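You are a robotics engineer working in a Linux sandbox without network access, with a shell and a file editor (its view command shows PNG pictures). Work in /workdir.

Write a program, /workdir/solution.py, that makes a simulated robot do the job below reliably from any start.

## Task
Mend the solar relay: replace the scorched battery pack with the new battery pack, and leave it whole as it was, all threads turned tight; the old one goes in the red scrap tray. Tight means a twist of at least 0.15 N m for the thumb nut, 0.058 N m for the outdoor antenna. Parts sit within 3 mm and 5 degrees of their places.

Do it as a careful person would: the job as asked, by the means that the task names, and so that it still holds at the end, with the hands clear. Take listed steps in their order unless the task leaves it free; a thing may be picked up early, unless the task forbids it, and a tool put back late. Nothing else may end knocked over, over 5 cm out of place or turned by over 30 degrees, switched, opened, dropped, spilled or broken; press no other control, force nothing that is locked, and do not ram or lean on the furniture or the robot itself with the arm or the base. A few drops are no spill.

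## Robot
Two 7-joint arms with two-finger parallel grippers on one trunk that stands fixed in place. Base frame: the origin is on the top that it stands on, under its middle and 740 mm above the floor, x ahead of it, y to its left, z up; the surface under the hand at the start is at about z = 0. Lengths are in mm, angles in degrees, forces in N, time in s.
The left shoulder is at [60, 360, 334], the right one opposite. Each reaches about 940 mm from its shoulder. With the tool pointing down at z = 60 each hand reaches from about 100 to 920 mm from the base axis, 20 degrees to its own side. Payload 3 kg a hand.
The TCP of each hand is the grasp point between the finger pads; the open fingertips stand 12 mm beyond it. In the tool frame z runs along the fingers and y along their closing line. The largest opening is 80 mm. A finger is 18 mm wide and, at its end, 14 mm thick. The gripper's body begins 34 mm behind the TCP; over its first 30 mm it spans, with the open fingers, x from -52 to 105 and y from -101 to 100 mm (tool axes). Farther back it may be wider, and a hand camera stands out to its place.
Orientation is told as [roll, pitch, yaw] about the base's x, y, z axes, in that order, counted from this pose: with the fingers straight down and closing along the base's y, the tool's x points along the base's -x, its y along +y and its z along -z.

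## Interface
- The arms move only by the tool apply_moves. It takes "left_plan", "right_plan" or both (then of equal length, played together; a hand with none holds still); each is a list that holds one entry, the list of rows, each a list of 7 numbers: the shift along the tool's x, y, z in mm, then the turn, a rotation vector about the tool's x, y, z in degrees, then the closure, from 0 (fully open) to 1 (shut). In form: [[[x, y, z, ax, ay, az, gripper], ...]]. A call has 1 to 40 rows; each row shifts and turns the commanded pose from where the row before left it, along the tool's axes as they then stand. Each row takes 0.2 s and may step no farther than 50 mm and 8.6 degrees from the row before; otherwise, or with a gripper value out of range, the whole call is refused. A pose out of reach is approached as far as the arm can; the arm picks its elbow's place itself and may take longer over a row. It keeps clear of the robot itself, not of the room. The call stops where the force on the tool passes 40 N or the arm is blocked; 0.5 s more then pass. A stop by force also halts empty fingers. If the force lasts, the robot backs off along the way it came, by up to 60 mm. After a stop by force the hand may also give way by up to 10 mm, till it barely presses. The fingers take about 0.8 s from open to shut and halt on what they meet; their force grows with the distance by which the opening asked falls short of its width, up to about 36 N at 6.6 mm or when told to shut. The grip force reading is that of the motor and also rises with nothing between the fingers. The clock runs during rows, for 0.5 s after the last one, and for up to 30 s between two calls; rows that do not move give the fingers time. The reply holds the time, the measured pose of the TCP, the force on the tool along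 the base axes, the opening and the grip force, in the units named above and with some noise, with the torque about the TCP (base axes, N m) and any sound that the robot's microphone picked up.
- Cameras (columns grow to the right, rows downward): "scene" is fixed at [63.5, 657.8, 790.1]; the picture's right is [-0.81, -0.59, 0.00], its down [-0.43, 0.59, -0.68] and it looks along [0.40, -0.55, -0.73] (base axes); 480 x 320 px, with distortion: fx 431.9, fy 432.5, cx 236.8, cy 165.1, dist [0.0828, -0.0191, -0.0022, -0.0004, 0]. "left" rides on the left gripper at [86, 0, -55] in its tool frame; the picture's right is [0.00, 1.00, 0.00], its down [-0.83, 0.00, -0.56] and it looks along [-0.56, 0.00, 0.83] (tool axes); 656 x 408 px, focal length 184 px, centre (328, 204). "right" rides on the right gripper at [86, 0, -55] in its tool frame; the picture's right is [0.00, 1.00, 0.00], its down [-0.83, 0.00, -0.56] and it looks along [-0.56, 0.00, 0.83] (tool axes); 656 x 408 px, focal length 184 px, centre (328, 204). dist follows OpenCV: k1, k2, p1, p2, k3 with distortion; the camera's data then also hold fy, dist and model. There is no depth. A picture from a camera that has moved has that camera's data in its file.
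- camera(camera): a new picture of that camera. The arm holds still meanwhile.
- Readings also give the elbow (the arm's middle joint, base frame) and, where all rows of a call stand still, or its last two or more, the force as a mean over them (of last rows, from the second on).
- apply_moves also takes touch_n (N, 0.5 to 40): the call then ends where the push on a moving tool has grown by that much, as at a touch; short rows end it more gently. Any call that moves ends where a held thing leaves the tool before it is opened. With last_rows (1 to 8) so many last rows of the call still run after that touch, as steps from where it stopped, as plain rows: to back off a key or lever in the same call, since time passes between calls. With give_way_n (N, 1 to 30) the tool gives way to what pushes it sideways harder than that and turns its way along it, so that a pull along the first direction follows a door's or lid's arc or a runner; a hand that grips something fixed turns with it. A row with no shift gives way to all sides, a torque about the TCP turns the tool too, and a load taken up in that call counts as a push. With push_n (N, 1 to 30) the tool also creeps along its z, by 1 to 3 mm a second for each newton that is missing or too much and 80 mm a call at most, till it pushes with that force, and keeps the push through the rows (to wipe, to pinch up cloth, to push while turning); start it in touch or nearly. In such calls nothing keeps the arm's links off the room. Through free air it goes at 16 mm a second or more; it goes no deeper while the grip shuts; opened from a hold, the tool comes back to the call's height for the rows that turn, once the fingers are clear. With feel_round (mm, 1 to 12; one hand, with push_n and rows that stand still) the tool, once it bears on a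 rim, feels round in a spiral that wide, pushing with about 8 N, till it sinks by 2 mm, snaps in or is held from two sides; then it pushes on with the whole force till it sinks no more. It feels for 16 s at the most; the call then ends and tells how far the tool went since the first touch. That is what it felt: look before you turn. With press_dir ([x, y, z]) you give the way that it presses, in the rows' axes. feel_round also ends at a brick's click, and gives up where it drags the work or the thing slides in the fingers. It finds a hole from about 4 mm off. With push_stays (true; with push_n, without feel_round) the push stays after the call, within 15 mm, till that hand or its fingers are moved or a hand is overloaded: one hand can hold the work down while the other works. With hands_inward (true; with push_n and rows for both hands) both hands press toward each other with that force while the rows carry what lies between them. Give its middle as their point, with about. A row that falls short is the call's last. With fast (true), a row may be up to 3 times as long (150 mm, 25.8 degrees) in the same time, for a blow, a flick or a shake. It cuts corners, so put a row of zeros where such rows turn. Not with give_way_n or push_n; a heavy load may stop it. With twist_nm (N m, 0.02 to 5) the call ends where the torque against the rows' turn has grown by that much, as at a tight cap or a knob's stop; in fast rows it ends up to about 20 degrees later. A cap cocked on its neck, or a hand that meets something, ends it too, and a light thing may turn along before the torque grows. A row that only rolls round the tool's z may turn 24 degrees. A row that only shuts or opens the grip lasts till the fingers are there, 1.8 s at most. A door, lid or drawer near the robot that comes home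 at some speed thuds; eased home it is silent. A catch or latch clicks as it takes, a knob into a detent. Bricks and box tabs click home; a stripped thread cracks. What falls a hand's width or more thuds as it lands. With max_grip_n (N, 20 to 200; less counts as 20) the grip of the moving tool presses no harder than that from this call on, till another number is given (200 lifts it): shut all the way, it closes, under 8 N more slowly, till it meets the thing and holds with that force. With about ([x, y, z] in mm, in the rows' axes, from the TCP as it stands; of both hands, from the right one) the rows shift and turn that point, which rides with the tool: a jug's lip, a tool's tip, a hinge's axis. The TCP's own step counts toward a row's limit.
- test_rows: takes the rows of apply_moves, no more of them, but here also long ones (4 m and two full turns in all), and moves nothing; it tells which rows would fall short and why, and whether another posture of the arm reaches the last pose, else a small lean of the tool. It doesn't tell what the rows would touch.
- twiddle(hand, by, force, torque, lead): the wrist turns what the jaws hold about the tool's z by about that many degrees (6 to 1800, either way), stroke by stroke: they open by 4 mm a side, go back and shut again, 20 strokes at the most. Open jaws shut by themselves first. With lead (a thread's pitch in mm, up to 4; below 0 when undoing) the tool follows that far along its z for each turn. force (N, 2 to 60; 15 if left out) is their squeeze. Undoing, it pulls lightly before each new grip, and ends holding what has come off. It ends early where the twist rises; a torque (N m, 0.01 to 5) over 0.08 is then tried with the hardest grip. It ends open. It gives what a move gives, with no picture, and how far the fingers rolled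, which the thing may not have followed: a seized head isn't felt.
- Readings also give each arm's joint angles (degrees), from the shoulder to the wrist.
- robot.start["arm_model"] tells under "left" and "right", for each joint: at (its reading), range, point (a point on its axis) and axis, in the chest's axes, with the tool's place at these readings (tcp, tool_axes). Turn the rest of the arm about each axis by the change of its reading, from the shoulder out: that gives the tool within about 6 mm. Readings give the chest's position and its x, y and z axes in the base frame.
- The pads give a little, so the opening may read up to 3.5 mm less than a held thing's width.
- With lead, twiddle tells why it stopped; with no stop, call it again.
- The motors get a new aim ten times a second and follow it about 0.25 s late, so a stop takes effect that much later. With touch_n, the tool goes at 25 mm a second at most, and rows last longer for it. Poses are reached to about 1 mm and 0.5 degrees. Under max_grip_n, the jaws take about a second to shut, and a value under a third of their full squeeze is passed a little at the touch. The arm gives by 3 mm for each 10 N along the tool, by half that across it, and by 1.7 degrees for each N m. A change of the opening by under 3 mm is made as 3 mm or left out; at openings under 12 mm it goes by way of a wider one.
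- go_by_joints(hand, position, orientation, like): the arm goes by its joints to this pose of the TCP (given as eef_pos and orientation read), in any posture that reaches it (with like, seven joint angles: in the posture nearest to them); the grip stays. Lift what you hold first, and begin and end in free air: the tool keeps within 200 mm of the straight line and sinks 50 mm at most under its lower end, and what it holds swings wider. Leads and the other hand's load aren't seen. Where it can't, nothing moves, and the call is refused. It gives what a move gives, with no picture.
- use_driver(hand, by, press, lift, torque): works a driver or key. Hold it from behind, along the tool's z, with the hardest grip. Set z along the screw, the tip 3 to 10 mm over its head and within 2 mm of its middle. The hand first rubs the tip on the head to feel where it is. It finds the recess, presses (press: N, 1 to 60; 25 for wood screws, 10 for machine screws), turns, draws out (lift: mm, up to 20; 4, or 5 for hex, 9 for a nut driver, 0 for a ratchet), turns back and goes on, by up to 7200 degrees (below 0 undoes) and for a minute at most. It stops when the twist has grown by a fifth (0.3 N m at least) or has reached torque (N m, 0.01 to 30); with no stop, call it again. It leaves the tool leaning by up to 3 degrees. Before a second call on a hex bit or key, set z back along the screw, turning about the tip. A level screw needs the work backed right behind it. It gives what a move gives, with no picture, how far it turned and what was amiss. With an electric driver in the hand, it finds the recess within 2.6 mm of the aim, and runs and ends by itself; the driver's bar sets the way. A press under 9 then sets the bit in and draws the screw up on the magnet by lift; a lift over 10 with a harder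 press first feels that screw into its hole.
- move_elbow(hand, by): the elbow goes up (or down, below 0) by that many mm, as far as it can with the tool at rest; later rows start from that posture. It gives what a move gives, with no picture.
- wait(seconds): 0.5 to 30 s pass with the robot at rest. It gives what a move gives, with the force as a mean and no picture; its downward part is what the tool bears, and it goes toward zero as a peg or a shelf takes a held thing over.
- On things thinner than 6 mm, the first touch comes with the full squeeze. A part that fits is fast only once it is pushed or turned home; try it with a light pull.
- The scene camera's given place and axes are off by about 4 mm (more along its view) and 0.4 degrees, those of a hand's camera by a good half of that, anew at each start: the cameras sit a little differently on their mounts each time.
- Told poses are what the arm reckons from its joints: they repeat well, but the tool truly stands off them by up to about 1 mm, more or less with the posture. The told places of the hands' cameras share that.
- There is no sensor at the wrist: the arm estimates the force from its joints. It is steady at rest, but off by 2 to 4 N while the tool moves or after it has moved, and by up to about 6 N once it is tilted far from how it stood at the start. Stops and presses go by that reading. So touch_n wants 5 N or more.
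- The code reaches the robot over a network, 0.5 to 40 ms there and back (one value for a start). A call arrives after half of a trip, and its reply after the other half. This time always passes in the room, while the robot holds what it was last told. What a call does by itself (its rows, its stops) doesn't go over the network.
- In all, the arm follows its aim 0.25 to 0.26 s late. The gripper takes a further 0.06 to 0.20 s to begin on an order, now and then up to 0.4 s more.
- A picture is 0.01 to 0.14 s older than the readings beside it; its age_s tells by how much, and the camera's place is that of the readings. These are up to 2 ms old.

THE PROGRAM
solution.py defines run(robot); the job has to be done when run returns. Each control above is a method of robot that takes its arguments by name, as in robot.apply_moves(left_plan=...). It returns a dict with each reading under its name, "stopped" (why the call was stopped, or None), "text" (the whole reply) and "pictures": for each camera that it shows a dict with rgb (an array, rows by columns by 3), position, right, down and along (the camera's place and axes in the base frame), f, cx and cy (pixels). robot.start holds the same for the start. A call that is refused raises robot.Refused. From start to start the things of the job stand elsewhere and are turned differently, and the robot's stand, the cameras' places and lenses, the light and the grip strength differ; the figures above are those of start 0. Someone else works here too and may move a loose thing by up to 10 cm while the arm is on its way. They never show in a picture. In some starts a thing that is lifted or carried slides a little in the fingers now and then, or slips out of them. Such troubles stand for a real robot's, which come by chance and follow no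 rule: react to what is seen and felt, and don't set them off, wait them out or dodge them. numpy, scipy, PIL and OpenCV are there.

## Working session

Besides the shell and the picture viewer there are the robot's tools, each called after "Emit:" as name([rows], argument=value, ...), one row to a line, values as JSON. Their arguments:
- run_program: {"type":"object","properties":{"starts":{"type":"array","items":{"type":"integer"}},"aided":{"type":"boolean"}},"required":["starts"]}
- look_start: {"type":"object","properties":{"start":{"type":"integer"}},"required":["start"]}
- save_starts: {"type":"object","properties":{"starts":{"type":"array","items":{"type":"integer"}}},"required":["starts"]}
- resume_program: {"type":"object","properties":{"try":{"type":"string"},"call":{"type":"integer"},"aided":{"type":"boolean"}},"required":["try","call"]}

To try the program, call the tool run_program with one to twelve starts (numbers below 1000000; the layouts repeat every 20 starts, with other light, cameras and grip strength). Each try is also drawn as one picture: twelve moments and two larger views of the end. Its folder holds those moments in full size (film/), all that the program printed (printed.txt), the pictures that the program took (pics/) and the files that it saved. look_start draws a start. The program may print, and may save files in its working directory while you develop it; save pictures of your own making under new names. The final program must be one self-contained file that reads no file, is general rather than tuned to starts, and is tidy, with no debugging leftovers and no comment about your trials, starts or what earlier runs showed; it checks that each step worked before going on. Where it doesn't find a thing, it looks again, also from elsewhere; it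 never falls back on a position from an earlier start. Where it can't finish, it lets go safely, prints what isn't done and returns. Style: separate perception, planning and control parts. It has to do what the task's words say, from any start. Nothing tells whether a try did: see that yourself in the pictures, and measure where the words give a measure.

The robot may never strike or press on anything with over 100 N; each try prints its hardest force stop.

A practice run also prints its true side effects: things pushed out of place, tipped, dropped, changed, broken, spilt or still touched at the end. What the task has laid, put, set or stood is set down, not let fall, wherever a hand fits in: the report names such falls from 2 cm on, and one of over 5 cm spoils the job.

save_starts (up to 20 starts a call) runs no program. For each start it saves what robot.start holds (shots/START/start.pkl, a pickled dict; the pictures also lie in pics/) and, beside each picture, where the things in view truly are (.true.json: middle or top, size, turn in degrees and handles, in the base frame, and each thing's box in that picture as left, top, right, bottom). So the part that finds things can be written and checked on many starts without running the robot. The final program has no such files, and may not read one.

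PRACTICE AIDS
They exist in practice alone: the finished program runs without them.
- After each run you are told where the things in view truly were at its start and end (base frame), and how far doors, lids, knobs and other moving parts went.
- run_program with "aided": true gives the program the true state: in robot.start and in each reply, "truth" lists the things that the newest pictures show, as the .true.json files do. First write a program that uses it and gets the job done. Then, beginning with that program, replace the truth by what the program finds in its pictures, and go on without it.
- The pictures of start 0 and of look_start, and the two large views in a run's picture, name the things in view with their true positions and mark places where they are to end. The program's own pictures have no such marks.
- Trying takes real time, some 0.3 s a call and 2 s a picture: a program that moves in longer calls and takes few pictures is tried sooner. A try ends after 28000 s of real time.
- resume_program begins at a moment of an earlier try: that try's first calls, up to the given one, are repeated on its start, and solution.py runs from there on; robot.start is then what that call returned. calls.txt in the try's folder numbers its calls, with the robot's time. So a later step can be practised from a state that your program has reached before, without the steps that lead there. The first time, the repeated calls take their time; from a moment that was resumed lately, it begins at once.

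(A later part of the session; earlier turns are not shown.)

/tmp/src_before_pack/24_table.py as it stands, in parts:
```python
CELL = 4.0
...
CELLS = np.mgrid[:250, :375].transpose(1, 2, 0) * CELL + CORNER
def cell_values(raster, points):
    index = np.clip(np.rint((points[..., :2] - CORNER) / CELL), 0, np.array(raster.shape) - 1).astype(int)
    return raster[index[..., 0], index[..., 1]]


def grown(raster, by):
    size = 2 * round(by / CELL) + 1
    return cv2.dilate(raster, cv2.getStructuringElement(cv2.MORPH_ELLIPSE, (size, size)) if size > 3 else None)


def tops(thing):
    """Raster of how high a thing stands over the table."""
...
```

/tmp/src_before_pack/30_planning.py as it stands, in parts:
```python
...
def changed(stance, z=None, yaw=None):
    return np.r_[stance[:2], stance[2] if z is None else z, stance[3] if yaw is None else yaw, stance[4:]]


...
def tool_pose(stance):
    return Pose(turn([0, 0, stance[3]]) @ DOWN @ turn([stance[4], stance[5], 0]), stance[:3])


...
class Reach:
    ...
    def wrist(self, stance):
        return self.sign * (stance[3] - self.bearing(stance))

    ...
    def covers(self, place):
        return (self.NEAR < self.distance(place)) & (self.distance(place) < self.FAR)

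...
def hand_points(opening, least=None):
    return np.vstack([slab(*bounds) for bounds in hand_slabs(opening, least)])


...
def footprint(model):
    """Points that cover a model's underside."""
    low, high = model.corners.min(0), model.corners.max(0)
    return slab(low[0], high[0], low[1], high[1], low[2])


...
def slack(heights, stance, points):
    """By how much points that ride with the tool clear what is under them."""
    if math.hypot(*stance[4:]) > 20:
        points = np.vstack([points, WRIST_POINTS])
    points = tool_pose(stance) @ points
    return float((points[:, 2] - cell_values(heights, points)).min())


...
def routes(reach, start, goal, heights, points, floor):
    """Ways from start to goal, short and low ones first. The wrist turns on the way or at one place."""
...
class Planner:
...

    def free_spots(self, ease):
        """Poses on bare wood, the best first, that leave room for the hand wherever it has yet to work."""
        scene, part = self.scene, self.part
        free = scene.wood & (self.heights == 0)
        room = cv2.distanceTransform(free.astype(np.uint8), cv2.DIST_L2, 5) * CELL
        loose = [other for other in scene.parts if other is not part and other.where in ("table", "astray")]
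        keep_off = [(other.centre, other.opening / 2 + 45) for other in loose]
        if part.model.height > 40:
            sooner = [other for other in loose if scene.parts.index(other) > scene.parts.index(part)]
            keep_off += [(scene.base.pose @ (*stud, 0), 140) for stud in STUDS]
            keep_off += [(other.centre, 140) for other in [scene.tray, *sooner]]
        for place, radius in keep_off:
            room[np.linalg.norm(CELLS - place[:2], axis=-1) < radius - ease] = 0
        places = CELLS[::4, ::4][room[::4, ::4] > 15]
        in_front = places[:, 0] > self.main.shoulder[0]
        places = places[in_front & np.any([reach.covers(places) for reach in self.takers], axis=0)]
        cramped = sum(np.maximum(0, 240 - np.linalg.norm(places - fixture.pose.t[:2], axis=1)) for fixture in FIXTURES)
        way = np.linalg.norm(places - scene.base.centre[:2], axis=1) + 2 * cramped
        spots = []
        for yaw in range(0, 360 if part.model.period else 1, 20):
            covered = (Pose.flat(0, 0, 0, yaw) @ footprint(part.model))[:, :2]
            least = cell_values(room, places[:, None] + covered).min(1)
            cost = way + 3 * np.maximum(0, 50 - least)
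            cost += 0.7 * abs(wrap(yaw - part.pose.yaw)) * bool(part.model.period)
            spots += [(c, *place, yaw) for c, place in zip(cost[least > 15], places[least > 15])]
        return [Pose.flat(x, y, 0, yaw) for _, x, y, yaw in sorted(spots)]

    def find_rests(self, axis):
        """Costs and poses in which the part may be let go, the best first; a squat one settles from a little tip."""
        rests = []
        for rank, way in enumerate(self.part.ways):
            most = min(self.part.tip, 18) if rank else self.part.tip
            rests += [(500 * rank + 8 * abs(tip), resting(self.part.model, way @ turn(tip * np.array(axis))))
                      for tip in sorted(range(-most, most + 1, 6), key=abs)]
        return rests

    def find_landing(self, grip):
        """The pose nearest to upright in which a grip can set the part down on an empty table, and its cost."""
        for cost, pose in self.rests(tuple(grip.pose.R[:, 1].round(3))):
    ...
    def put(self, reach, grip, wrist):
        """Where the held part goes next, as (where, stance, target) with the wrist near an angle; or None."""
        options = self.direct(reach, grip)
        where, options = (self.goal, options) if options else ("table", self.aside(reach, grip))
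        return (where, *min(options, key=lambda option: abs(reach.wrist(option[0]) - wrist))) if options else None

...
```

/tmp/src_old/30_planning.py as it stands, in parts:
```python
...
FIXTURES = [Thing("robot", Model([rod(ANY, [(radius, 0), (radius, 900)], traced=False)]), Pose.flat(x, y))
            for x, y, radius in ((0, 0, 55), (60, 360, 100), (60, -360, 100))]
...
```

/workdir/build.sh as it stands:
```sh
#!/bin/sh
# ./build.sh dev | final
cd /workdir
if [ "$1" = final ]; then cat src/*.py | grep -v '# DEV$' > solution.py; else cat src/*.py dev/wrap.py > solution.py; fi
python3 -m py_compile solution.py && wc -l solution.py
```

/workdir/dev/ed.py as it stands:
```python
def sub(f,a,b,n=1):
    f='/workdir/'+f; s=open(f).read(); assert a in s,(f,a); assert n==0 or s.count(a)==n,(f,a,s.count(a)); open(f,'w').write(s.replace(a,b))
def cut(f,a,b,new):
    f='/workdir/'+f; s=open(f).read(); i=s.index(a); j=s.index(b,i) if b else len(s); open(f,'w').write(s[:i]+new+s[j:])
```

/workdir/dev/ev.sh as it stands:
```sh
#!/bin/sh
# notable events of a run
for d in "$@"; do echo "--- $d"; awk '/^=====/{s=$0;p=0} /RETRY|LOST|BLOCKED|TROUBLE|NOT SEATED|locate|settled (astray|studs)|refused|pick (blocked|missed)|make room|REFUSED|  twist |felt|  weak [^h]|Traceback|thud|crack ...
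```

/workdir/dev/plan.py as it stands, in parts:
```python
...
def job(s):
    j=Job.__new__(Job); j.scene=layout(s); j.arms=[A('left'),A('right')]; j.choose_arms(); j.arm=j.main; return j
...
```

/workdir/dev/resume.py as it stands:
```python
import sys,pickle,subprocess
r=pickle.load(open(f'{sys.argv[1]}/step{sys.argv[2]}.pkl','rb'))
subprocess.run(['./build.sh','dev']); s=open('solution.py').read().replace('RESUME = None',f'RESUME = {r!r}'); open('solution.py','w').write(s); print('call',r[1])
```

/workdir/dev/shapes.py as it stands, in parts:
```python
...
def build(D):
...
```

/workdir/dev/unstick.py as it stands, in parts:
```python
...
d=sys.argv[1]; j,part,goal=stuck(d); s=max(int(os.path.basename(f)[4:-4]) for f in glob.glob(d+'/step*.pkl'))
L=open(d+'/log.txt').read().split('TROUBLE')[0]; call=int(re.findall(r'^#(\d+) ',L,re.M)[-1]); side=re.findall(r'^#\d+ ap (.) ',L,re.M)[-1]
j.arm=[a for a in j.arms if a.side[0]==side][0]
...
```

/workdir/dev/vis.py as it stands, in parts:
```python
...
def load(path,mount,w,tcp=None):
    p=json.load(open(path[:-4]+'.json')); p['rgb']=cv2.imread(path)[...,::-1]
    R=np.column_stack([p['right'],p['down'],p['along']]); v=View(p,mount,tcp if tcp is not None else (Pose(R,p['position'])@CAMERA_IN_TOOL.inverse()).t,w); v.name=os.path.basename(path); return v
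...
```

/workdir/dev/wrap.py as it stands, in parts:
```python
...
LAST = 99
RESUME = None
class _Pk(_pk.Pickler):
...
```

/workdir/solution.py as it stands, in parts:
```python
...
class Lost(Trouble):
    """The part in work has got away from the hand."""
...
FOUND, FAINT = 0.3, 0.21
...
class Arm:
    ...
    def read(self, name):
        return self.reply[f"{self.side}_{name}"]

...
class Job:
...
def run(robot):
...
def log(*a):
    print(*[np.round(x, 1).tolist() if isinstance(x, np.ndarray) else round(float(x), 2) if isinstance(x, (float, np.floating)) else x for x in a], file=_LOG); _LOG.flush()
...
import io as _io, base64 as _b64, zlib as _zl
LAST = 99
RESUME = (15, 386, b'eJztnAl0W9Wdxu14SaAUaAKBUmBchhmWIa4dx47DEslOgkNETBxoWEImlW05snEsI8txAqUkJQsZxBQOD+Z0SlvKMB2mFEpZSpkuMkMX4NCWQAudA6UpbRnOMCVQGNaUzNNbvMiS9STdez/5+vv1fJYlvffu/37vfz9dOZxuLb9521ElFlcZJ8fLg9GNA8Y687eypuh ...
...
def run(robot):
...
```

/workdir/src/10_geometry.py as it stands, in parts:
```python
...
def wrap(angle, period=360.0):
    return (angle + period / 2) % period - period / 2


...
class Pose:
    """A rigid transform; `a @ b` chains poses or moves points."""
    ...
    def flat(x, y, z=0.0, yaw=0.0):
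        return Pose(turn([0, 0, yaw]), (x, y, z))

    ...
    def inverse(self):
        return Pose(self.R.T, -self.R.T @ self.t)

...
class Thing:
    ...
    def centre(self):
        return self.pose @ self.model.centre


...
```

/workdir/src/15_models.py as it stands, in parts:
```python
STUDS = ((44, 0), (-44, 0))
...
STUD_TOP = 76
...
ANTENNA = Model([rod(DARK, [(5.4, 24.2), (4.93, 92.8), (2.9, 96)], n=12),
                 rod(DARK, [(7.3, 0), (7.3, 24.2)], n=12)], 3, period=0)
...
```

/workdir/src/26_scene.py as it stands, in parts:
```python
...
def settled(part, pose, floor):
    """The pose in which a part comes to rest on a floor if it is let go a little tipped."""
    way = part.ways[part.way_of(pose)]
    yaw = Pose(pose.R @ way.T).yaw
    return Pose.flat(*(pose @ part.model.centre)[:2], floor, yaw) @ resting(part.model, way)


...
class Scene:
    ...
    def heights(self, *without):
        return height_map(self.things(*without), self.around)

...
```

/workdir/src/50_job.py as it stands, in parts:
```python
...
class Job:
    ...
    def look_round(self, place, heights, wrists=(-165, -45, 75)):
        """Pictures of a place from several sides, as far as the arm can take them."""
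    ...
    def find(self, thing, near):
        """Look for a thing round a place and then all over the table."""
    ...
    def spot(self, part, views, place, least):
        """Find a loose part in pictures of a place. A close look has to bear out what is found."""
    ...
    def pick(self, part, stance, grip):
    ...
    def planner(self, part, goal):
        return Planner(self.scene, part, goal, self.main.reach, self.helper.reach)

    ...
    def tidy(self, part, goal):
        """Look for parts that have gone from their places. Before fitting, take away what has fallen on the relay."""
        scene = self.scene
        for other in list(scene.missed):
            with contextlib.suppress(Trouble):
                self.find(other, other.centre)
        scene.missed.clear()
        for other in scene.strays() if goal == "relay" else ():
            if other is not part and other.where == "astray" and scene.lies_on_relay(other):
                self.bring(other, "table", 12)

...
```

Emit:
resume_program(try="055_start4108", call=386)

```text
start 4108: the program ran to its end; ended at 977 s after 221 calls; force stops 0; side effects: none; picture: runs/056_start4108/film.png
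truly, at the start (base frame, mm): relay base middle [386.0, 166.0, 38.0], turned -85.0 degrees; solar cover middle [386.0, 166.0, 47.0], turned -85.0 degrees; new battery pack middle [303.0, 365.0, 10.0], turned 140.0 degrees; thumb nut middle [382.0, 210.0, 75.0], turned -85.0 degrees; thumb nut middle [389.0, 122.0, 75.0], turned -85.0 degrees; outdoor antenna middle [406.0, 238.0, 115.0], turned -85.0 degrees; red scrap tray top [362.0, -110.0, 4.0], turned -106.0 degrees; leaflet middle [597.0, 183.0, 133.0], turned -80.0 degrees; red scrap tray middle [362.0, -110.0, 12.0], turned -106.0 degrees
truly, at the end (base frame, mm): relay base middle [389.0, 162.0, 38.0], turned -86.0 degrees; solar cover middle [390.0, 162.0, 47.0], turned -86.0 degrees; new battery pack middle [389.0, 162.0, 20.0], turned -86.0 degrees; thumb nut middle [386.0, 206.0, 75.0], turned -155.0 degrees; thumb nut middle [392.0, 118.0, 75.0], turned -176.0 degrees; outdoor antenna middle [410.0, 234.0, 115.0], turned 139.0 degrees
The relay is mended.
```

```bash
cd /workdir && dev/ev.sh runs/056_start4108; grep -n "plan p\|follow antenna" runs/056_start4108/log.txt | cut -c1-150 | head -30
```

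```text
--- runs/056_start4108
===== 15 cover relay call 386 t 570
LOST cover a part has slipped out
   locate cover q 0.88 e 0.96 n 150 moved [-39.2, -0.5, -108.5] -0.4 tilt 0.0
   locate cover q 0.83 e 0.91 n 150 moved [-0.4, 0.4, 0.2] 0.0 tilt 0.1
===== 16 thumb nut relay call 430 t 624
   twist thumb nut 744.7 1 0.38
===== 17 thumb nut relay call 491 t 747
   twist thumb nut 870.3 1 0.29
===== 18 antenna relay call 554 t 872
   twist antenna 954.0 1 0.16
2:  plan pick table True [156.0, 148.0, 71.0, 189.8, -0.0, 0.0] 0 13.9
14:  plan put relay [385.8, 162.7, 81.0, 185.2, -0.0, 0.0] 0.0
34:   follow antenna q 0.71 e 0.82 n 150 moved [0.5, 0.4, -0.0] 1.8 tilt 0.0
54:  plan pick table True [181.3, 162.1, 71.0, 189.6, -0.0, 0.0] 0 13.9
66:  plan put relay [386.2, 163.6, 81.0, 185.2, -0.0, 0.0] 0.0
85:  plan pick table True [428.0, 3.9, 14.5, 90.0, -0.0, 0.0] 0 24.4
97:  plan put relay [381.5, 207.1, 81.5, 170.2, -0.0, 0.0] 0.0
169:  plan pick table True [269.4, 68.4, 14.5, 60.0, -0.0, 0.0] 0 24.4
181:  plan put relay [390.7, 117.9, 81.5, 154.7, -0.0, 0.0] 0.0
255:  plan pick table True [252.8, 164.0, 71.0, 120.0, -0.0, 0.0] 0 9.6
260:   follow antenna q 0.86 e 1.0 n 100 moved [-0.3, -0.4, -0.0] 0.8 tilt 0.0
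265:   follow antenna q 0.92 e 1.0 n 100 moved [-0.0, 0.3, -0.0] 0.9 tilt 0.0
267:  plan put relay [407.6, 233.3, 138.0, 170.4, -0.0, 0.0] 0.0
```

```bash
cd /workdir && cat > dev/relost.py <<'EOF'
# build solution.py that resumes a run just after the (last) drop in a step:  relost.py DIR STEP [LAST]
import sys,pickle,subprocess,re
d,s=sys.argv[1],int(sys.argv[2])
r=pickle.load(open(f'{d}/step{s}.pkl','rb'))
L=open(d+'/log.txt').read().split(f'===== {s} ')[1].split('=====')[0].split('LOST')[0]
call=int(re.findall(r'^#(\d+) ',L,re.M)[-1]); side=re.findall(r'^#\d+ ap (.) ',L,re.M)[-1]
subprocess.run(['./build.sh','dev']); t=open('solution.py').read().replace('RESUME = None',f'RESUME = {(s,call,r[2],True)!r}; LAST = {sys.argv[3] if len(sys.argv)>3 else s}')
t+=f'''
_adv, _first = Job.advance, [True]
def _advance(job, part, goal):
    if _first:
        _first.pop(); job.arm = [a for a in job.arms if a.side[0] == {side!r}][0]
        raise Lost("resumed")
    return _adv(job, part, goal)
Job.advance = _advance
'''
open('solution.py','w').write(t); print('call',call)
EOF
python3 dev/relost.py runs/055_start4108 15 18
```

```text
2351 solution.py
call 395
```

Emit:
resume_program(try="055_start4108", call=395)

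```text
start 4108: the program ran to its end; ended at 972 s after 212 calls; force stops 0; side effects: none; picture: runs/057_start4108/film.png
truly, at the start (base frame, mm): relay base middle [386.0, 166.0, 38.0], turned -85.0 degrees; solar cover middle [386.0, 166.0, 47.0], turned -85.0 degrees; new battery pack middle [303.0, 365.0, 10.0], turned 140.0 degrees; thumb nut middle [382.0, 210.0, 75.0], turned -85.0 degrees; thumb nut middle [389.0, 122.0, 75.0], turned -85.0 degrees; outdoor antenna middle [406.0, 238.0, 115.0], turned -85.0 degrees; red scrap tray top [362.0, -110.0, 4.0], turned -106.0 degrees; leaflet middle [597.0, 183.0, 133.0], turned -80.0 degrees; red scrap tray middle [362.0, -110.0, 12.0], turned -106.0 degrees
truly, at the end (base frame, mm): 
The relay is mended.
```

```bash
cd /workdir && dev/ev.sh runs/057_start4108; grep -n "plan p\|follow antenna\|make room" runs/057_start4108/log.txt | cut -c1-150 | head -30; tail -8 runs/057_start4108/log.txt | cut -c1-200
```

```text
--- runs/057_start4108
===== 15 cover relay call 395 t 581
LOST cover resumed
  weak relay 0.04
   locate cover q 0.9 e 0.94 n 150 moved [231.1, 15.4, 10.0] 6.9 tilt 0.0
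  settled studs [387.1, 163.3, 10.0] 0.0
   locate cover q 0.85 e 0.9 n 150 moved [-0.3, 0.2, 0.4] 0.1 tilt 0.2
  settled studs [386.8, 163.5, 10.4] 0.18
===== 16 thumb nut relay call 431 t 626
   twist thumb nut 745.8 1 0.22
===== 17 thumb nut relay call 489 t 748
   twist thumb nut 867.9 1 0.22
===== 18 antenna relay call 552 t 870
   twist antenna 948.5 1 0.14
20:   follow antenna q 0.8 e 1.0 n 150 moved [0.4, -0.5, -0.0] 5.8 tilt 0.0
41:  plan pick studs True [386.7, 163.7, 81.4, 186.0, -0.2, 0.1] 0 13.9
55:  plan put relay [385.8, 162.7, 81.0, 185.2, -0.0, 0.0] 0.0
74:  plan pick table True [429.7, 3.0, 14.5, 90.0, -0.0, 0.0] 0 24.4
86:  plan put relay [382.0, 206.6, 81.5, 170.6, -0.0, 0.0] 0.0
153:  plan pick table True [269.3, 67.8, 14.5, 60.0, -0.0, 0.0] 0 24.4
165:  plan put relay [392.1, 118.1, 81.5, 155.7, -0.0, 0.0] 0.0
239:  plan pick table True [252.7, 163.1, 71.0, 120.0, -0.0, 0.0] 0 9.6
244:   follow antenna q 0.86 e 1.0 n 100 moved [-0.3, 0.6, -0.0] -2.2 tilt 0.0
249:   follow antenna q 0.86 e 1.0 n 100 moved [-0.2, 0.2, -0.0] 2.0 tilt 0.0
251:  plan put relay [406.8, 232.7, 138.0, 171.9, -0.0, 0.0] 0.0
   follow cover q 0.89 e 0.95 n 150 moved [-0.3, 0.4, 0.0] -0.1 tilt 0.0
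   seated antenna q 0.87 e 0.98 n 150 moved [-0.1, 0.2, -0.7] 0.1 tilt 0.2
   seated thumb nut q 0.8 e 0.9 n 150 moved [-0.6, 0.3, -0.4] -2.6 tilt 1.4
   seated thumb nut q 0.82 e 0.91 n 150 moved [-0.4, 0.1, -0.8] 0.8 tilt 0.7
   seated cover q 0.95 e 0.99 n 150 moved [0.4, -0.7, 0.2] -0.1 tilt 0.2
#604 test 
#605 ap r 971.9 279.8 -670.3 379.6 | 0.1 0.3 -49.9 F -1.0 -0.4 -0.2 T 0.02 w 17.5 J -12 1
   gap [-0.2, -0.3, -0.4] [0.3, 0.1, 0.1]
```

View /workdir/runs/057_start4108/film.png

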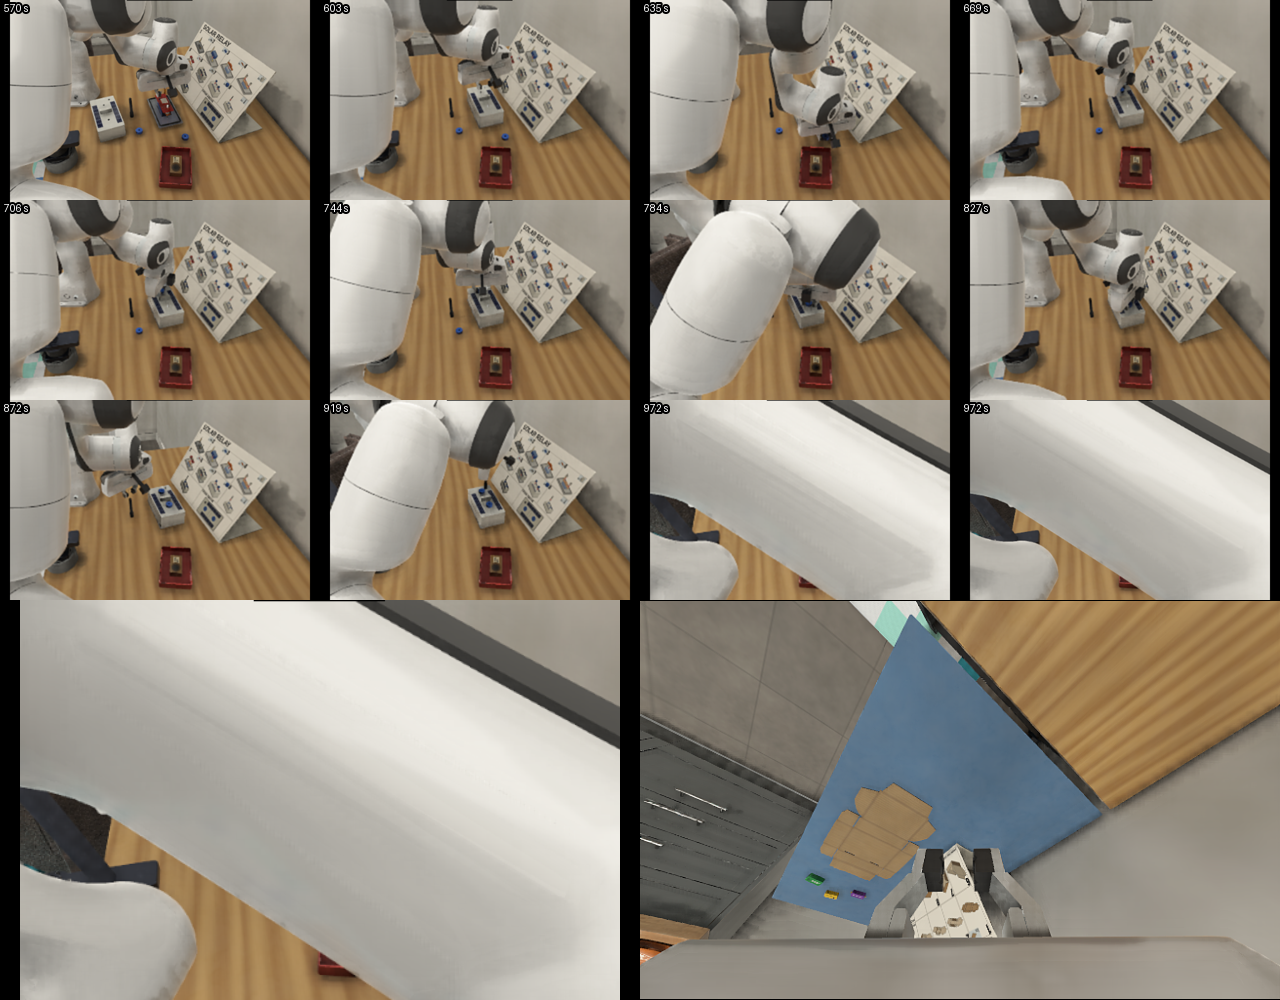

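```bash
cd /workdir && python3 dev/resume.py runs/055_start4108 15 && cat dev/x_drop.py >> solution.py && echo "DROP_P=0; DROP_STEPS=(15,); DROP_ROWS=(3,3)" >> solution.py && sed -i 's/^LAST = 99/LAST = 15/' solution.py
```

```text
2351 solution.py
call 386
```

Emit:
resume_program(try="055_start4108", call=386, aided=true)

```text
start 4108: the program ran to its end; ended at 973 s after 211 calls; force stops 0; side effects: none; picture: runs/058_start4108/film.png
truly, at the start (base frame, mm): relay base middle [386.0, 166.0, 38.0], turned -85.0 degrees; solar cover middle [386.0, 166.0, 47.0], turned -85.0 degrees; new battery pack middle [303.0, 365.0, 10.0], turned 140.0 degrees; thumb nut middle [382.0, 210.0, 75.0], turned -85.0 degrees; thumb nut middle [389.0, 122.0, 75.0], turned -85.0 degrees; outdoor antenna middle [406.0, 238.0, 115.0], turned -85.0 degrees; red scrap tray top [362.0, -110.0, 4.0], turned -106.0 degrees; leaflet middle [597.0, 183.0, 133.0], turned -80.0 degrees; red scrap tray middle [362.0, -110.0, 12.0], turned -106.0 degrees
truly, at the end (base frame, mm): 
Not done: enough; the antenna is not known to be fitted; the thumb nut is not known to be fitted; the thumb nut is not known to be fitted
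```

```bash
cd /workdir && d=$(ls -d runs/*_start4108 | tail -1); N=40 dev/ev.sh $d; grep -n "plan p\|follow antenna\|make room\|DROP" $d/log.txt | cut -c1-150 | head -30
```

```text
--- runs/058_start4108
===== 15 cover relay call 386 t 570
LOST cover 
  weak antenna 0.0
  weak thumb nut 0.1
   locate cover q 0.6 e 0.96 n 150 moved [-13.5, -6.1, -66.0] 0.4 tilt 7.1 ERR [0.1, -0.9, 0.6] -0.3 tilt 7
  settled astray [252.4, 161.8, 42.4] 7.06
   locate cover q 0.58 e 0.92 n 150 moved [0.0, 0.2, -0.1] 0.1 tilt 7.1 ERR [0.1, -0.6, 0.6] -0.2 tilt 7
  settled astray [252.4, 162.1, 42.3] 7.15
   locate antenna q 0.09 e 0.45 n 150 moved [115.5, -86.8, 44.0] 5.3 tilt 87.9 ERR [110.7, -39.5, -2.3] - tilt 0
   locate antenna q 0.17 e 0.4 n 100 moved [-46.8, -9.6, 102.9] -119.5 tilt 0.0 ERR [-46.5, -10.0, 102.9] - tilt 0
   locate antenna q 0.16 e 0.44 n 50 moved [-202.2, -173.7, -0.6] -6.9 tilt 3.3 ERR [-200.1, -176.1, -0.7] - tilt 0
   locate antenna q 0.14 e 0.28 n 100 moved [-214.4, -142.4, 4.5] 1.6 tilt 91.2 ERR [-205.1, -189.9, -44.5] - tilt 0
   locate antenna q 0.14 e 0.52 n 150 moved [150.9, -27.4, 14.1] 12.5 tilt 25.3 ERR [167.3, -15.2, 9.5] - tilt 0
   locate antenna q 0.38 e 0.51 n 100 moved [542.7, -104.5, 8.2] -1.7 tilt 92.0 ERR [544.1, -152.9, -41.5] - tilt 0
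  settled astray [795.0, 59.1, 8.2] 92.0
   way refused
   locate antenna q 0.0 e 0 n 0 moved [0.0, 0.0, 0.0] 0.0 tilt 92.0 ERR [544.1, -152.9, -41.5] - tilt 0
   locate antenna q 0.12 e 0.48 n 150 moved [102.9, 51.8, 42.9] -6.1 tilt 86.8 ERR [107.0, 3.6, -2.4] - tilt 0
   locate antenna q 0.11 e 0.5 n 150 moved [187.6, -86.0, 16.5] 0.7 tilt 93.2 ERR [140.0, -89.3, -34.2] - tilt 0
   locate antenna q 0.2 e 0.44 n 50 moved [-209.1, -182.0, 0.0] -4.7 tilt 0.0 ERR [-208.8, -182.4, 0.0] - tilt 0
   locate antenna q 0.12 e 0.29 n 100 moved [-219.8, -139.1, 2.5] 7.6 tilt 80.7 ERR [-195.4, -180.3, -37.7] - tilt 0
   locate antenna q 0.14 e 0.53 n 150 moved [150.4, -27.9, 15.0] 26.5 tilt 26.0 ERR [166.9, -15.0, 10.2] - tilt 0
   locate antenna q 0.36 e 0.49 n 100 moved [542.4, -106.1, 8.2] -1.5 tilt 92.0 ERR [544.0, -154.5, -41.5] - tilt 0
  settled astray [794.7, 57.5, 8.2] 92.0
   way refused
   locate antenna q 0.0 e 0 n 0 moved [0.0, 0.0, 0.0] 0.0 tilt 92.0 ERR [544.0, -154.5, -41.5] - tilt 0
  weak antenna 0
   locate thumb nut q 0.53 e 0.94 n 100 moved [0.9, 2.7, 0.8] -5.9 tilt 8.8 ERR [0.2, 0.2, 0.7] - tilt 0
  settled astray [269.3, 70.4, 0.8] 8.82
   locate thumb nut q 0.48 e 0.89 n 96 moved [-0.3, -3.3, 0.3] 8.2 tilt 6.1 ERR [-0.3, -1.1, 1.1] - tilt 0
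  settled astray [269.0, 67.1, 1.1] 6.11
TROUBLE enough
2:  plan pick table True [156.0, 148.0, 71.0, 189.8, -0.0, 0.0] 0 13.9
14:  plan put relay [385.8, 162.7, 81.0, 185.2, -0.0, 0.0] 0.0
17:DROP cover from [209.9, 160.3, 180.0]
36:   follow antenna q 0.06 e 0.21 n 150 moved [80.2, 30.9, -0.0] -41.4 tilt 0.0 ERR [80.4, 30.5, -0.0] - tilt 0
294:   follow antenna q 0.04 e 0.16 n 146 moved [83.2, 19.2, -0.0] -96.7 tilt 0.0 ERR [83.5, 18.8, -0.0] - tilt 0
318:  plan pick astray True [255.7, 170.3, 112.8, 188.6, -6.1, -3.6] 0 13.9
330:  plan put table [156.0, 148.0, 71.0, 190.0, -0.0, 0.0] 0.0
347:  plan pick table True [156.1, 147.8, 71.0, 189.8, -0.0, 0.0] 0 13.9
359:  plan put relay [385.7, 163.4, 81.0, 185.1, -0.0, 0.0] 0.0
```

```bash
cd /workdir && python3 - <<'EOF'
exec(open('dev/ed.py').read())
sub('src/50_job.py','''        for other in list(scene.missed):
            with contextlib.suppress(Trouble):
                self.find(other, other.centre)
        scene.missed.clear()
''','''        while scene.missed:
            other = scene.missed.pop()
            self.spot(other, self.look_round(other.centre, (210,)), other.centre, FOUND)
''')
EOF
python3 dev/resume.py runs/055_start4108 15 && cat dev/x_drop.py >> solution.py && echo "DROP_P=0; DROP_STEPS=(15,); DROP_ROWS=(2,2)" >> solution.py && sed -i 's/^LAST = 99/LAST = 15/' solution.py
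```

```text
2350 solution.py
call 386
```

Emit:
resume_program(try="055_start4108", call=386, aided=true)

```text
start 4108: the program ran to its end; ended at 842 s after 128 calls; force stops 0; side effects: none; picture: runs/059_start4108/film.png
truly, at the start (base frame, mm): relay base middle [386.0, 166.0, 38.0], turned -85.0 degrees; solar cover middle [386.0, 166.0, 47.0], turned -85.0 degrees; new battery pack middle [303.0, 365.0, 10.0], turned 140.0 degrees; thumb nut middle [382.0, 210.0, 75.0], turned -85.0 degrees; thumb nut middle [389.0, 122.0, 75.0], turned -85.0 degrees; outdoor antenna middle [406.0, 238.0, 115.0], turned -85.0 degrees; red scrap tray top [362.0, -110.0, 4.0], turned -106.0 degrees; leaflet middle [597.0, 183.0, 133.0], turned -80.0 degrees; red scrap tray middle [362.0, -110.0, 12.0], turned -106.0 degrees
truly, at the end (base frame, mm): 
Not done: the cover is not to be found; the antenna is not known to be fitted; the thumb nut is not known to be fitted; the thumb nut is not known to be fitted; the cover is not known to be fitted
```

```bash
cd /workdir && d=$(ls -d runs/*_start4108 | tail -1); N=40 dev/ev.sh $d; grep -n "plan p\|follow antenna\|make room\|DROP" $d/log.txt | cut -c1-150 | head -30
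```

```text
--- runs/059_start4108
===== 15 cover relay call 386 t 570
LOST cover 
  weak antenna 0.12
  weak thumb nut 0.0
   locate cover q 0.07 e 0.18 n 150 moved [-119.9, -29.9, -102.5] 0.9 tilt 8.8 ERR [-2.2, -1.5, 0.4] -179.8 tilt 145
  weak antenna 0.01
  weak thumb nut 0.0
   locate cover q 0.14 e 0.24 n 100 moved [-46.9, -46.4, -33.2] 8.6 tilt 38.5 ERR [53.3, -19.5, 62.0] 90.3 tilt 145
  weak antenna 0.02
   locate cover q 0.06 e 0.14 n 150 moved [146.8, -4.1, -98.2] 0.2 tilt 3.6 ERR [268.0, 24.1, 5.2] 174.4 tilt 145
   locate cover q 0.1 e 0.22 n 100 moved [153.4, -0.4, -101.7] -6.4 tilt 4.5 ERR [276.0, 25.8, 1.5] -12.1 tilt 145
   locate cover q 0.04 e 0.12 n 150 moved [147.3, -4.1, -98.6] -0.3 tilt 3.0 ERR [269.8, 26.6, 4.8] 173.8 tilt 145
   locate cover q 0.03 e 0.11 n 100 moved [524.9, -635.8, -108.9] -1.9 tilt 0.0 ERR [648.3, -606.7, -5.5] 169.4 tilt 145
  weak antenna 0.11
  weak thumb nut 0.0
   locate cover q 0.07 e 0.18 n 150 moved [-119.4, -30.1, -101.7] 0.6 tilt 9.6 ERR [-2.2, -1.9, 1.2] -179.8 tilt 145
  weak antenna 0.01
  weak thumb nut 0.0
   locate cover q 0.17 e 0.39 n 146 moved [-26.8, -69.9, 2.3] -3.2 tilt 20.8 ERR [85.3, -34.0, 103.2] 26.3 tilt 145
  weak antenna 0.01
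   locate cover q 0.06 e 0.14 n 150 moved [-148.4, -80.1, -108.1] 14.4 tilt 14.8 ERR [-33.0, -45.8, -5.9] -152.6 tilt 145
   locate cover q 0.07 e 0.18 n 150 moved [-199.4, -416.7, -108.9] -4.0 tilt 0.0 ERR [-76.0, -387.7, -5.5] 168.4 tilt 145
   locate cover q 0.04 e 0.13 n 150 moved [147.5, -4.3, -98.4] -0.3 tilt 2.9 ERR [270.1, 26.5, 5.0] 173.8 tilt 145
   locate cover q 0.03 e 0.1 n 100 moved [526.5, -660.7, -108.9] 9.5 tilt 0.0 ERR [649.9, -631.7, -5.5] -8.5 tilt 145
TROUBLE the cover is not to be found
2:  plan pick table True [156.0, 148.0, 71.0, 189.8, -0.0, 0.0] 0 13.9
14:  plan put relay [385.8, 162.7, 81.0, 185.2, -0.0, 0.0] 0.0
17:DROP cover from [182.9, 154.6, 180.0]
36:   follow antenna q 0.12 e 0.28 n 150 moved [-1.6, -0.4, 0.0] 2.5 tilt 0.0 ERR [-18.3, 0.2, 41.0] - tilt 92
56:   follow antenna q 0.03 e 0.1 n 150 moved [56.6, -3.8, -0.0] -53.2 tilt 0.0 ERR [39.8, -3.3, 41.0] - tilt 92
76:   follow antenna q 0.05 e 0.12 n 150 moved [57.7, 3.7, 0.0] -124.8 tilt 0.0 ERR [41.0, 4.3, 41.0] - tilt 92
140:   follow antenna q 0.11 e 0.27 n 150 moved [-2.4, -0.8, 0.0] 2.1 tilt 0.0 ERR [-19.1, -0.2, 41.0] - tilt 92
160:   follow antenna q 0.02 e 0.08 n 100 moved [-121.0, 17.4, -0.0] 17.0 tilt 0.0 ERR [-137.7, 17.9, 41.0] - tilt 92
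180:   follow antenna q 0.04 e 0.12 n 150 moved [58.6, 3.3, 0.0] 1.4 tilt 0.0 ERR [41.9, 3.9, 41.0] - tilt 92
```

```bash
cd /workdir && cat dev/plan.py; cat dev/jitter.py
```

```text
import json,glob,time,sys
for f in sorted(glob.glob('src/*.py')): exec(open(f).read())
def log(*a): pass
np.set_printoptions(precision=0,suppress=True)
EXTRA={(2,'red scrap tray'):(330,-200,-90),(18,'red scrap tray'):(291,-341,-60),(19,'new battery pack'):(147,80,-10)}
def layout(s):
    tr={}
    for c in ('scene','left','right'):
        for t in json.load(open(f'shots/{s}/pics/000_{c}.true.json'))['things']:
            if 'centre' in t: tr[t['name']]=(*t['centre'][:2],t['yaw'])
    P=lambda n:(lambda v:Pose.flat(v[0],v[1],0,v[2]))(tr.get(n) or EXTRA[s,n])
    sc=Scene(); sc.leaflet=Thing('leaflet',LEAFLET,P('leaflet')); sc.tray.pose=P('red scrap tray'); sc.new_pack.pose=P('new battery pack'); sc.place_relay(P('relay base'))
    sc.wood=(np.abs(CELLS[...,1]-50)<560)&(CELLS[...,0]>0)&(CELLS[...,0]<700); sc.around=surroundings(sc.wood); sc.wood&=sc.heights()==0
    return sc
class A:
    def __init__(s,side): s.reach=Reach(side); s.side=side; s.stance=s.reach.rest
def job(s):
    j=Job.__new__(Job); j.scene=layout(s); j.arms=[A('left'),A('right')]; j.choose_arms(); j.arm=j.main; return j
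def sim(j,p,g):
    out=''
    for k in range(5):
        c=j.planner(p,g).pick(j.main.stance)
        if c is None: return out+f' NOPICK({p.name},{g})'
        r,st,gr=c
        if p.turns and p.where=='relay': sw=j.sweep(p,st); out+=f' sw{sw[1]-sw[0]:.0f}'
        p.where='hand'; c=j.planner(p,g).put(r,gr,r.wrist(st))
        if c is None: return out+f' NOPUT({p.name},{g})'
        w,s2,t=c
        if w!=g or r is not j.main.reach or gr.cost or t.tilt>1: out+=f" [{p.name}>{w} {'M' if r is j.main.reach else 'H'} c{gr.cost:.0f} w{gr.width} lean{st[4:]}{s2[4:]} t{t.tilt:.0f}]"
        elif g=='table': out+=f' {np.linalg.norm(t.t-j.scene.base.pose.t):.0f}'
        p.pose=t if w=='relay' else settled(p,t,4*(w=='tray')); p.where=w if p.pose.tilt<1 else 'astray'
        if p.where==g: return out
    return out+' LOOP'
def one(s):
    j=job(s); sc=j.scene; out=f'{s} {j.main.side}'; t0=time.time()
    for p,g in [(p,'table') for p in sc.parts[:-2]]+[(sc.old_pack,'tray')]+[(p,'relay') for p in [sc.new_pack]+sc.parts[:-2][::-1]]:
        out+=sim(j,p,g)
        if p is sc.old_pack:
            h=sc.heights(); im=cv2.applyColorMap(np.uint8(np.clip(np.sqrt(h)*16,0,255)),cv2.COLORMAP_JET)[20:215,50:310][::-1,::-1]; im=cv2.putText(im.copy(),str(s),(5,190),0,.6,(255,255,255),2)
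    return out+f' {time.time()-t0:.1f}s',im
if __name__=='__main__':
    from multiprocessing import Pool
    R=Pool(4).map(one,range(20)); ims=[r[1] for r in R]; print('\n'.join(r[0] for r in R))
    cv2.imwrite('pics/m.png',np.vstack([np.hstack(ims[i:i+5]) for i in range(0,20,5)]))
exec(open('/workdir/dev/plan.py').read().split("if __name__")[0])
def one(a):
    s,seed,shift,yaw=a; rng=np.random.default_rng(1000*s+seed); j=job(s); sc=j.scene; out=''; b0=sc.base.pose
    for k,(p,g) in enumerate([(p,'table') for p in sc.parts[:-2]]+[(sc.old_pack,'tray')]+[(p,'relay') for p in [sc.new_pack]+sc.parts[:-2][::-1]]):
        if k in (0,3,16): sc.place_relay(Pose.flat(*(b0.t[:2]+rng.uniform(-shift,shift,2)),0,b0.yaw+rng.uniform(-yaw,yaw)))
        try: o=sim(j,p,g)
        except Trouble as e: o=f' TROUBLE {e}'
        if re.search('NOP|LOOP|TROUBLE',o): return f'{s}:{seed} step {k+1} {o} relay {sc.base.pose.t[:2]} {sc.base.pose.yaw:.0f} was {b0.t[:2]} {b0.yaw:.0f}'
        m=re.search(r'sw(\d+)',o)
        if m and int(m[1])<100: out+=f' step{k+1} sw{m[1]}'
    return out and f'{s}:{seed} {out}'
import re
if __name__=='__main__':
    from multiprocessing import Pool
    n,shift,yaw=map(int,sys.argv[1:4]); L=list(map(int,sys.argv[4:])) or range(20)
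    for r in Pool(2).imap(one,[(s,k,shift,yaw) for s in L for k in range(n)]):
        if r: print(r,flush=True)
```

```bash
cd /workdir && cat > dev/carry.py <<'EOF'
exec(open('/workdir/dev/plan.py').read().split("if __name__")[0])
def carry(j,p,g):
    sc=j.scene; res=[]
    for k in range(5):
        c=j.planner(p,g).pick(j.main.stance)
        if c is None: return res+[None]
        r,st,gr=c; slot=p.where=='relay'
        p.where='hand'; c=j.planner(p,g).put(r,gr,r.wrist(st))
        if c is None: return res+[None]
        w,s2,t=c
        start=changed(st,z=STUD_TOP+p.height+12) if slot else st
        goal=changed(s2,z=s2[2]+STUD_TOP+12-p.slot.t[2]) if w=='relay' else s2
        H=sc.heights(p); pts=np.vstack([hand_points(round(gr.width),0),gr.pose.inverse()@p.model.corners,gr.pose.inverse()@footprint(p.model)])
        floor=28-(pts@tool_pose(goal).R[2]).min()
        goal=changed(goal,z=goal[2]+max(0,{'relay':0,'tray':120,'table':25}[w]-slack(H,goal,pts)))
        ways=routes(r,start,goal,H,pts,floor)
        if not ways: return res+[None]
        poses=[tool_pose(s)@gr.pose.inverse() for s in ways[0]]
        gap=lambda o: min(np.linalg.norm((q@footprint(p.model))[:,None,:2]-(o.pose@footprint(o.model))[::3,:2],axis=-1).min() for q in poses) if o is not p and o.where=='table' else 999
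        res.append((np.mean([q.t[2] for q in poses[2:7]] or [0]),gap(sc.parts[0]),gap(sc.parts[3]),len(poses)))
        p.pose=t if w=='relay' else settled(p,t,4*(w=='tray')); p.where=w if p.pose.tilt<1 else 'astray'
        if p.where==g: return res
    return res+[None]
def one(s):
    j=job(s); sc=j.scene; R=[]
    for p,g in [(p,'table') for p in sc.parts[:-2]]+[(sc.old_pack,'tray')]+[(p,'relay') for p in [sc.new_pack]+sc.parts[:-2][::-1]]:
        R.append(carry(j,p,g))
        if p is sc.old_pack:
            h=sc.heights(); im=cv2.applyColorMap(np.uint8(np.clip(np.sqrt(h)*16,0,255)),cv2.COLORMAP_JET)[20:215,20:330][::-1,::-1]; im=cv2.putText(im.copy(),str(s),(5,190),0,.6,(255,255,255),2)
    return R,im
if __name__=='__main__':
    from multiprocessing import Pool
    R=Pool(2).map(one,range(20)); ims=[r[1] for r in R]
    cv2.imwrite('pics/m.png',np.vstack([np.hstack(ims[i:i+4]) for i in range(0,20,4)]))
    for k in range(18):
        A_=[x for r,_ in R for x in r[k]]; bad=[i for i,(r,_) in enumerate(R) if None in r[k]]; a=np.array([x for x in A_ if x])
        print(k+1,'moves',len(A_),'z %.0f'%a[:,0].mean(),'rows %.1f'%a[:,3].mean(),'near antenna',(a[:,1]<30).sum(),(a[:,1]<70).sum(),'over cover',(a[:,2]<15).sum(),'BAD' if bad else '',*bad)
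EOF
time python3 dev/carry.py
```

```text
1 moves 20 z 52 rows 8.3 near antenna 0 0 over cover 0 
2 moves 20 z 84 rows 12.3 near antenna 0 7 over cover 0 
3 moves 20 z 82 rows 12.2 near antenna 1 3 over cover 0 
4 moves 20 z 93 rows 14.8 near antenna 11 13 over cover 0 
5 moves 20 z 71 rows 10.1 near antenna 5 7 over cover 0 
6 moves 20 z 62 rows 10.4 near antenna 0 5 over cover 0 
7 moves 20 z 67 rows 10.8 near antenna 2 4 over cover 0 
8 moves 20 z 70 rows 11.2 near antenna 6 8 over cover 0 
9 moves 20 z 80 rows 12.9 near antenna 8 13 over cover 4 
10 moves 25 z 49 rows 15.5 near antenna 3 5 over cover 1 
11 moves 20 z 64 rows 11.2 near antenna 6 8 over cover 0 
12 moves 20 z 71 rows 9.6 near antenna 2 4 over cover 0 
13 moves 20 z 69 rows 9.2 near antenna 0 5 over cover 0 
14 moves 20 z 72 rows 10.2 near antenna 5 7 over cover 0 
15 moves 20 z 82 rows 14.9 near antenna 11 13 over cover 0 
16 moves 20 z 87 rows 8.4 near antenna 1 3 over cover 0 
17 moves 20 z 89 rows 8.4 near antenna 0 7 over cover 0 
18 moves 20 z 74 rows 8.1 near antenna 0 0 over cover 0 
real	0m46.110s
user	1m25.003s
sys	0m0.757s
```

View /workdir/pics/m.png

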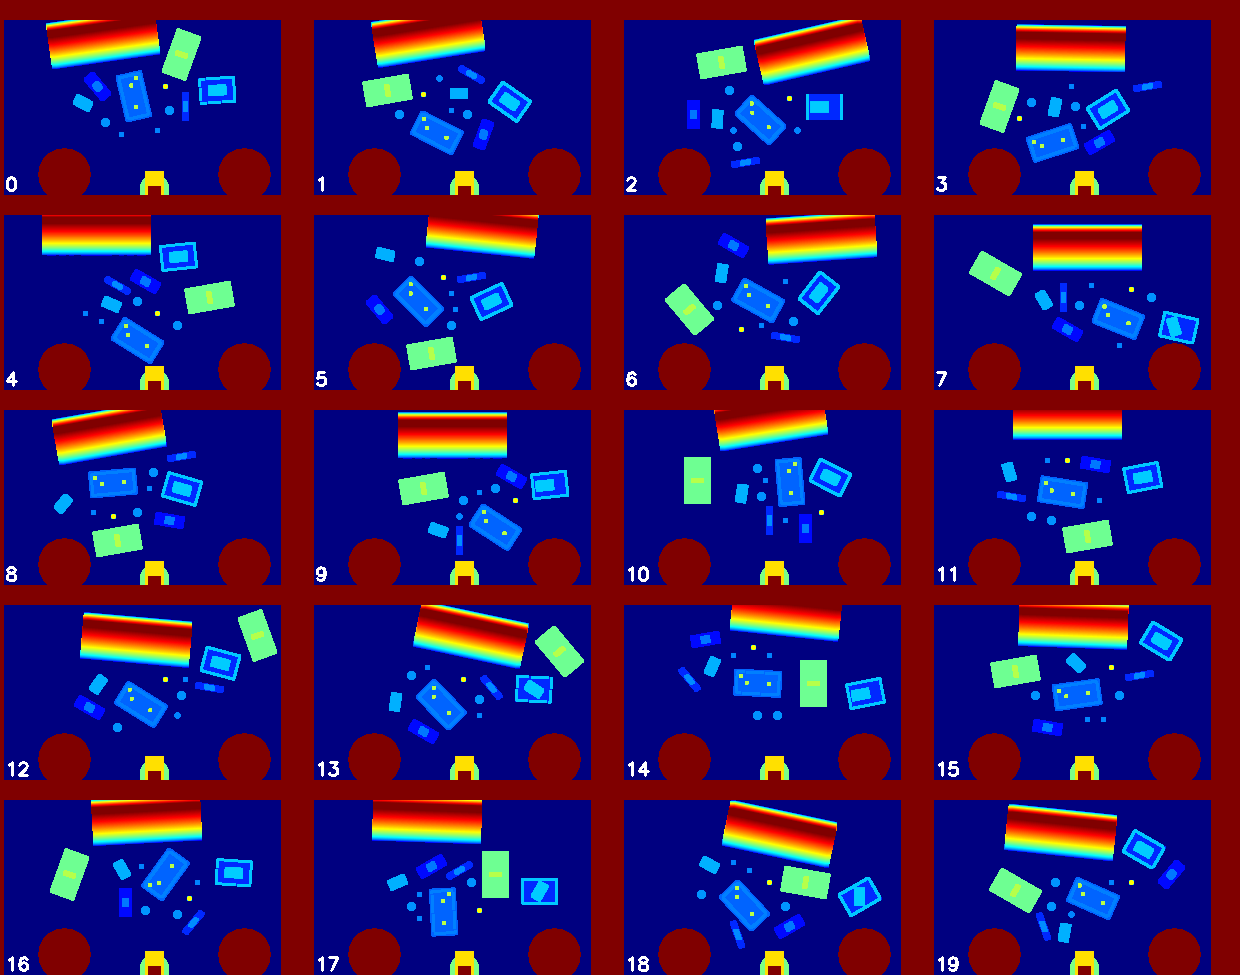

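```bash
cd /workdir && python3 - <<'EOF'
exec(open('dev/ed.py').read())
cut('src/30_planning.py','    def free_spots(self, ease):','    def find_rests','''    def free_spots(self, ease):
        """Poses on bare wood, the best first, that leave room for the hand wherever it has yet to work."""
        scene, part = self.scene, self.part
        free = scene.wood & (self.heights == 0)
        room = cv2.distanceTransform(free.astype(np.uint8), cv2.DIST_L2, 5) * CELL
        loose = [other for other in scene.parts if other is not part and other.where in ("table", "astray")]
        keep_off = [(other.centre, other.opening / 2 + 45) for other in loose]
        if part.model.height > 40:
            sooner = [scene.tray, *[other for other in loose if scene.parts.index(other) > scene.parts.index(part)]]
            keep_off += [(scene.base.pose @ (*stud, 0), 140) for stud in STUDS]
            keep_off += [(other.centre, 140) for other in sooner]
            keep_off += [((other.centre + scene.base.centre) / 2, 90) for other in sooner]
        for place, radius in keep_off:
            room[np.linalg.norm(CELLS - place[:2], axis=-1) < radius - ease] = 0
        places = CELLS[::4, ::4][room[::4, ::4] > 15]
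        in_front = places[:, 0] > self.main.shoulder[0]
        places = places[in_front & np.any([reach.covers(places) for reach in self.takers], axis=0)]
        drawbacks, spots = self.drawbacks(places, loose), []
        for yaw in range(0, 360 if part.model.period else 1, 20):
            covered = (Pose.flat(0, 0, 0, yaw) @ footprint(part.model))[:, :2]
            least = cell_values(room, places[:, None] + covered).min(1)
            cost = drawbacks + 3 * np.maximum(0, 50 - least)
            cost += 0.7 * abs(wrap(yaw - part.pose.yaw)) * bool(part.model.period)
            spots += [(c, *place, yaw) for c, place in zip(cost[least > 15], places[least > 15])]
        return [Pose.flat(x, y, 0, yaw) for _, x, y, yaw in sorted(spots)]

    def drawbacks(self, places, loose):
        """Costs of places: by the way to the relay, by what stands on that way and by posts nearby.

        The antenna, which is easily knocked over, stands farther out than the rest.
        """
        middle, model = self.scene.base.centre[:2], self.part.model
        way = np.abs(np.linalg.norm(places - middle, axis=1) - 330 * (model is ANTENNA))
        hurdles = grown(np.max([tops(other) for other in [self.scene.tray, *loose]], axis=0), model.radius + 30)
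        cramped = sum(np.maximum(0, 240 - np.linalg.norm(places - fixture.pose.t[:2], axis=1)) for fixture in FIXTURES)
        return way + 3 * cell_values(hurdles, np.linspace(places, middle, 16)).mean(0) + 2 * cramped

''')
EOF
time python3 dev/carry.py
```

```text
1 moves 20 z 57 rows 13.4 near antenna 0 0 over cover 0 
2 moves 20 z 79 rows 11.3 near antenna 0 0 over cover 0 
3 moves 20 z 79 rows 11.6 near antenna 0 0 over cover 0 
4 moves 20 z 83 rows 17.1 near antenna 3 4 over cover 0 
5 moves 20 z 72 rows 9.9 near antenna 0 4 over cover 0 
6 moves 20 z 61 rows 9.2 near antenna 0 0 over cover 0 
7 moves 20 z 72 rows 11.8 near antenna 0 0 over cover 0 
8 moves 20 z 60 rows 10.8 near antenna 0 2 over cover 0 
9 moves 20 z 64 rows 13.1 near antenna 1 3 over cover 0 
10 moves 25 z 47 rows 14.8 near antenna 1 2 over cover 0 
11 moves 20 z 58 rows 10.8 near antenna 0 2 over cover 0 
12 moves 20 z 76 rows 9.0 near antenna 0 0 over cover 0 
13 moves 20 z 72 rows 9.0 near antenna 0 0 over cover 0 
14 moves 20 z 74 rows 9.9 near antenna 0 4 over cover 0 
15 moves 20 z 84 rows 17.1 near antenna 3 4 over cover 0 
16 moves 20 z 87 rows 8.1 near antenna 0 0 over cover 0 
17 moves 20 z 89 rows 7.8 near antenna 0 0 over cover 0 
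18 moves 20 z 45 rows 13.3 near antenna 0 0 over cover 0 
real	0m52.389s
user	1m34.150s
sys	0m1.116s
```

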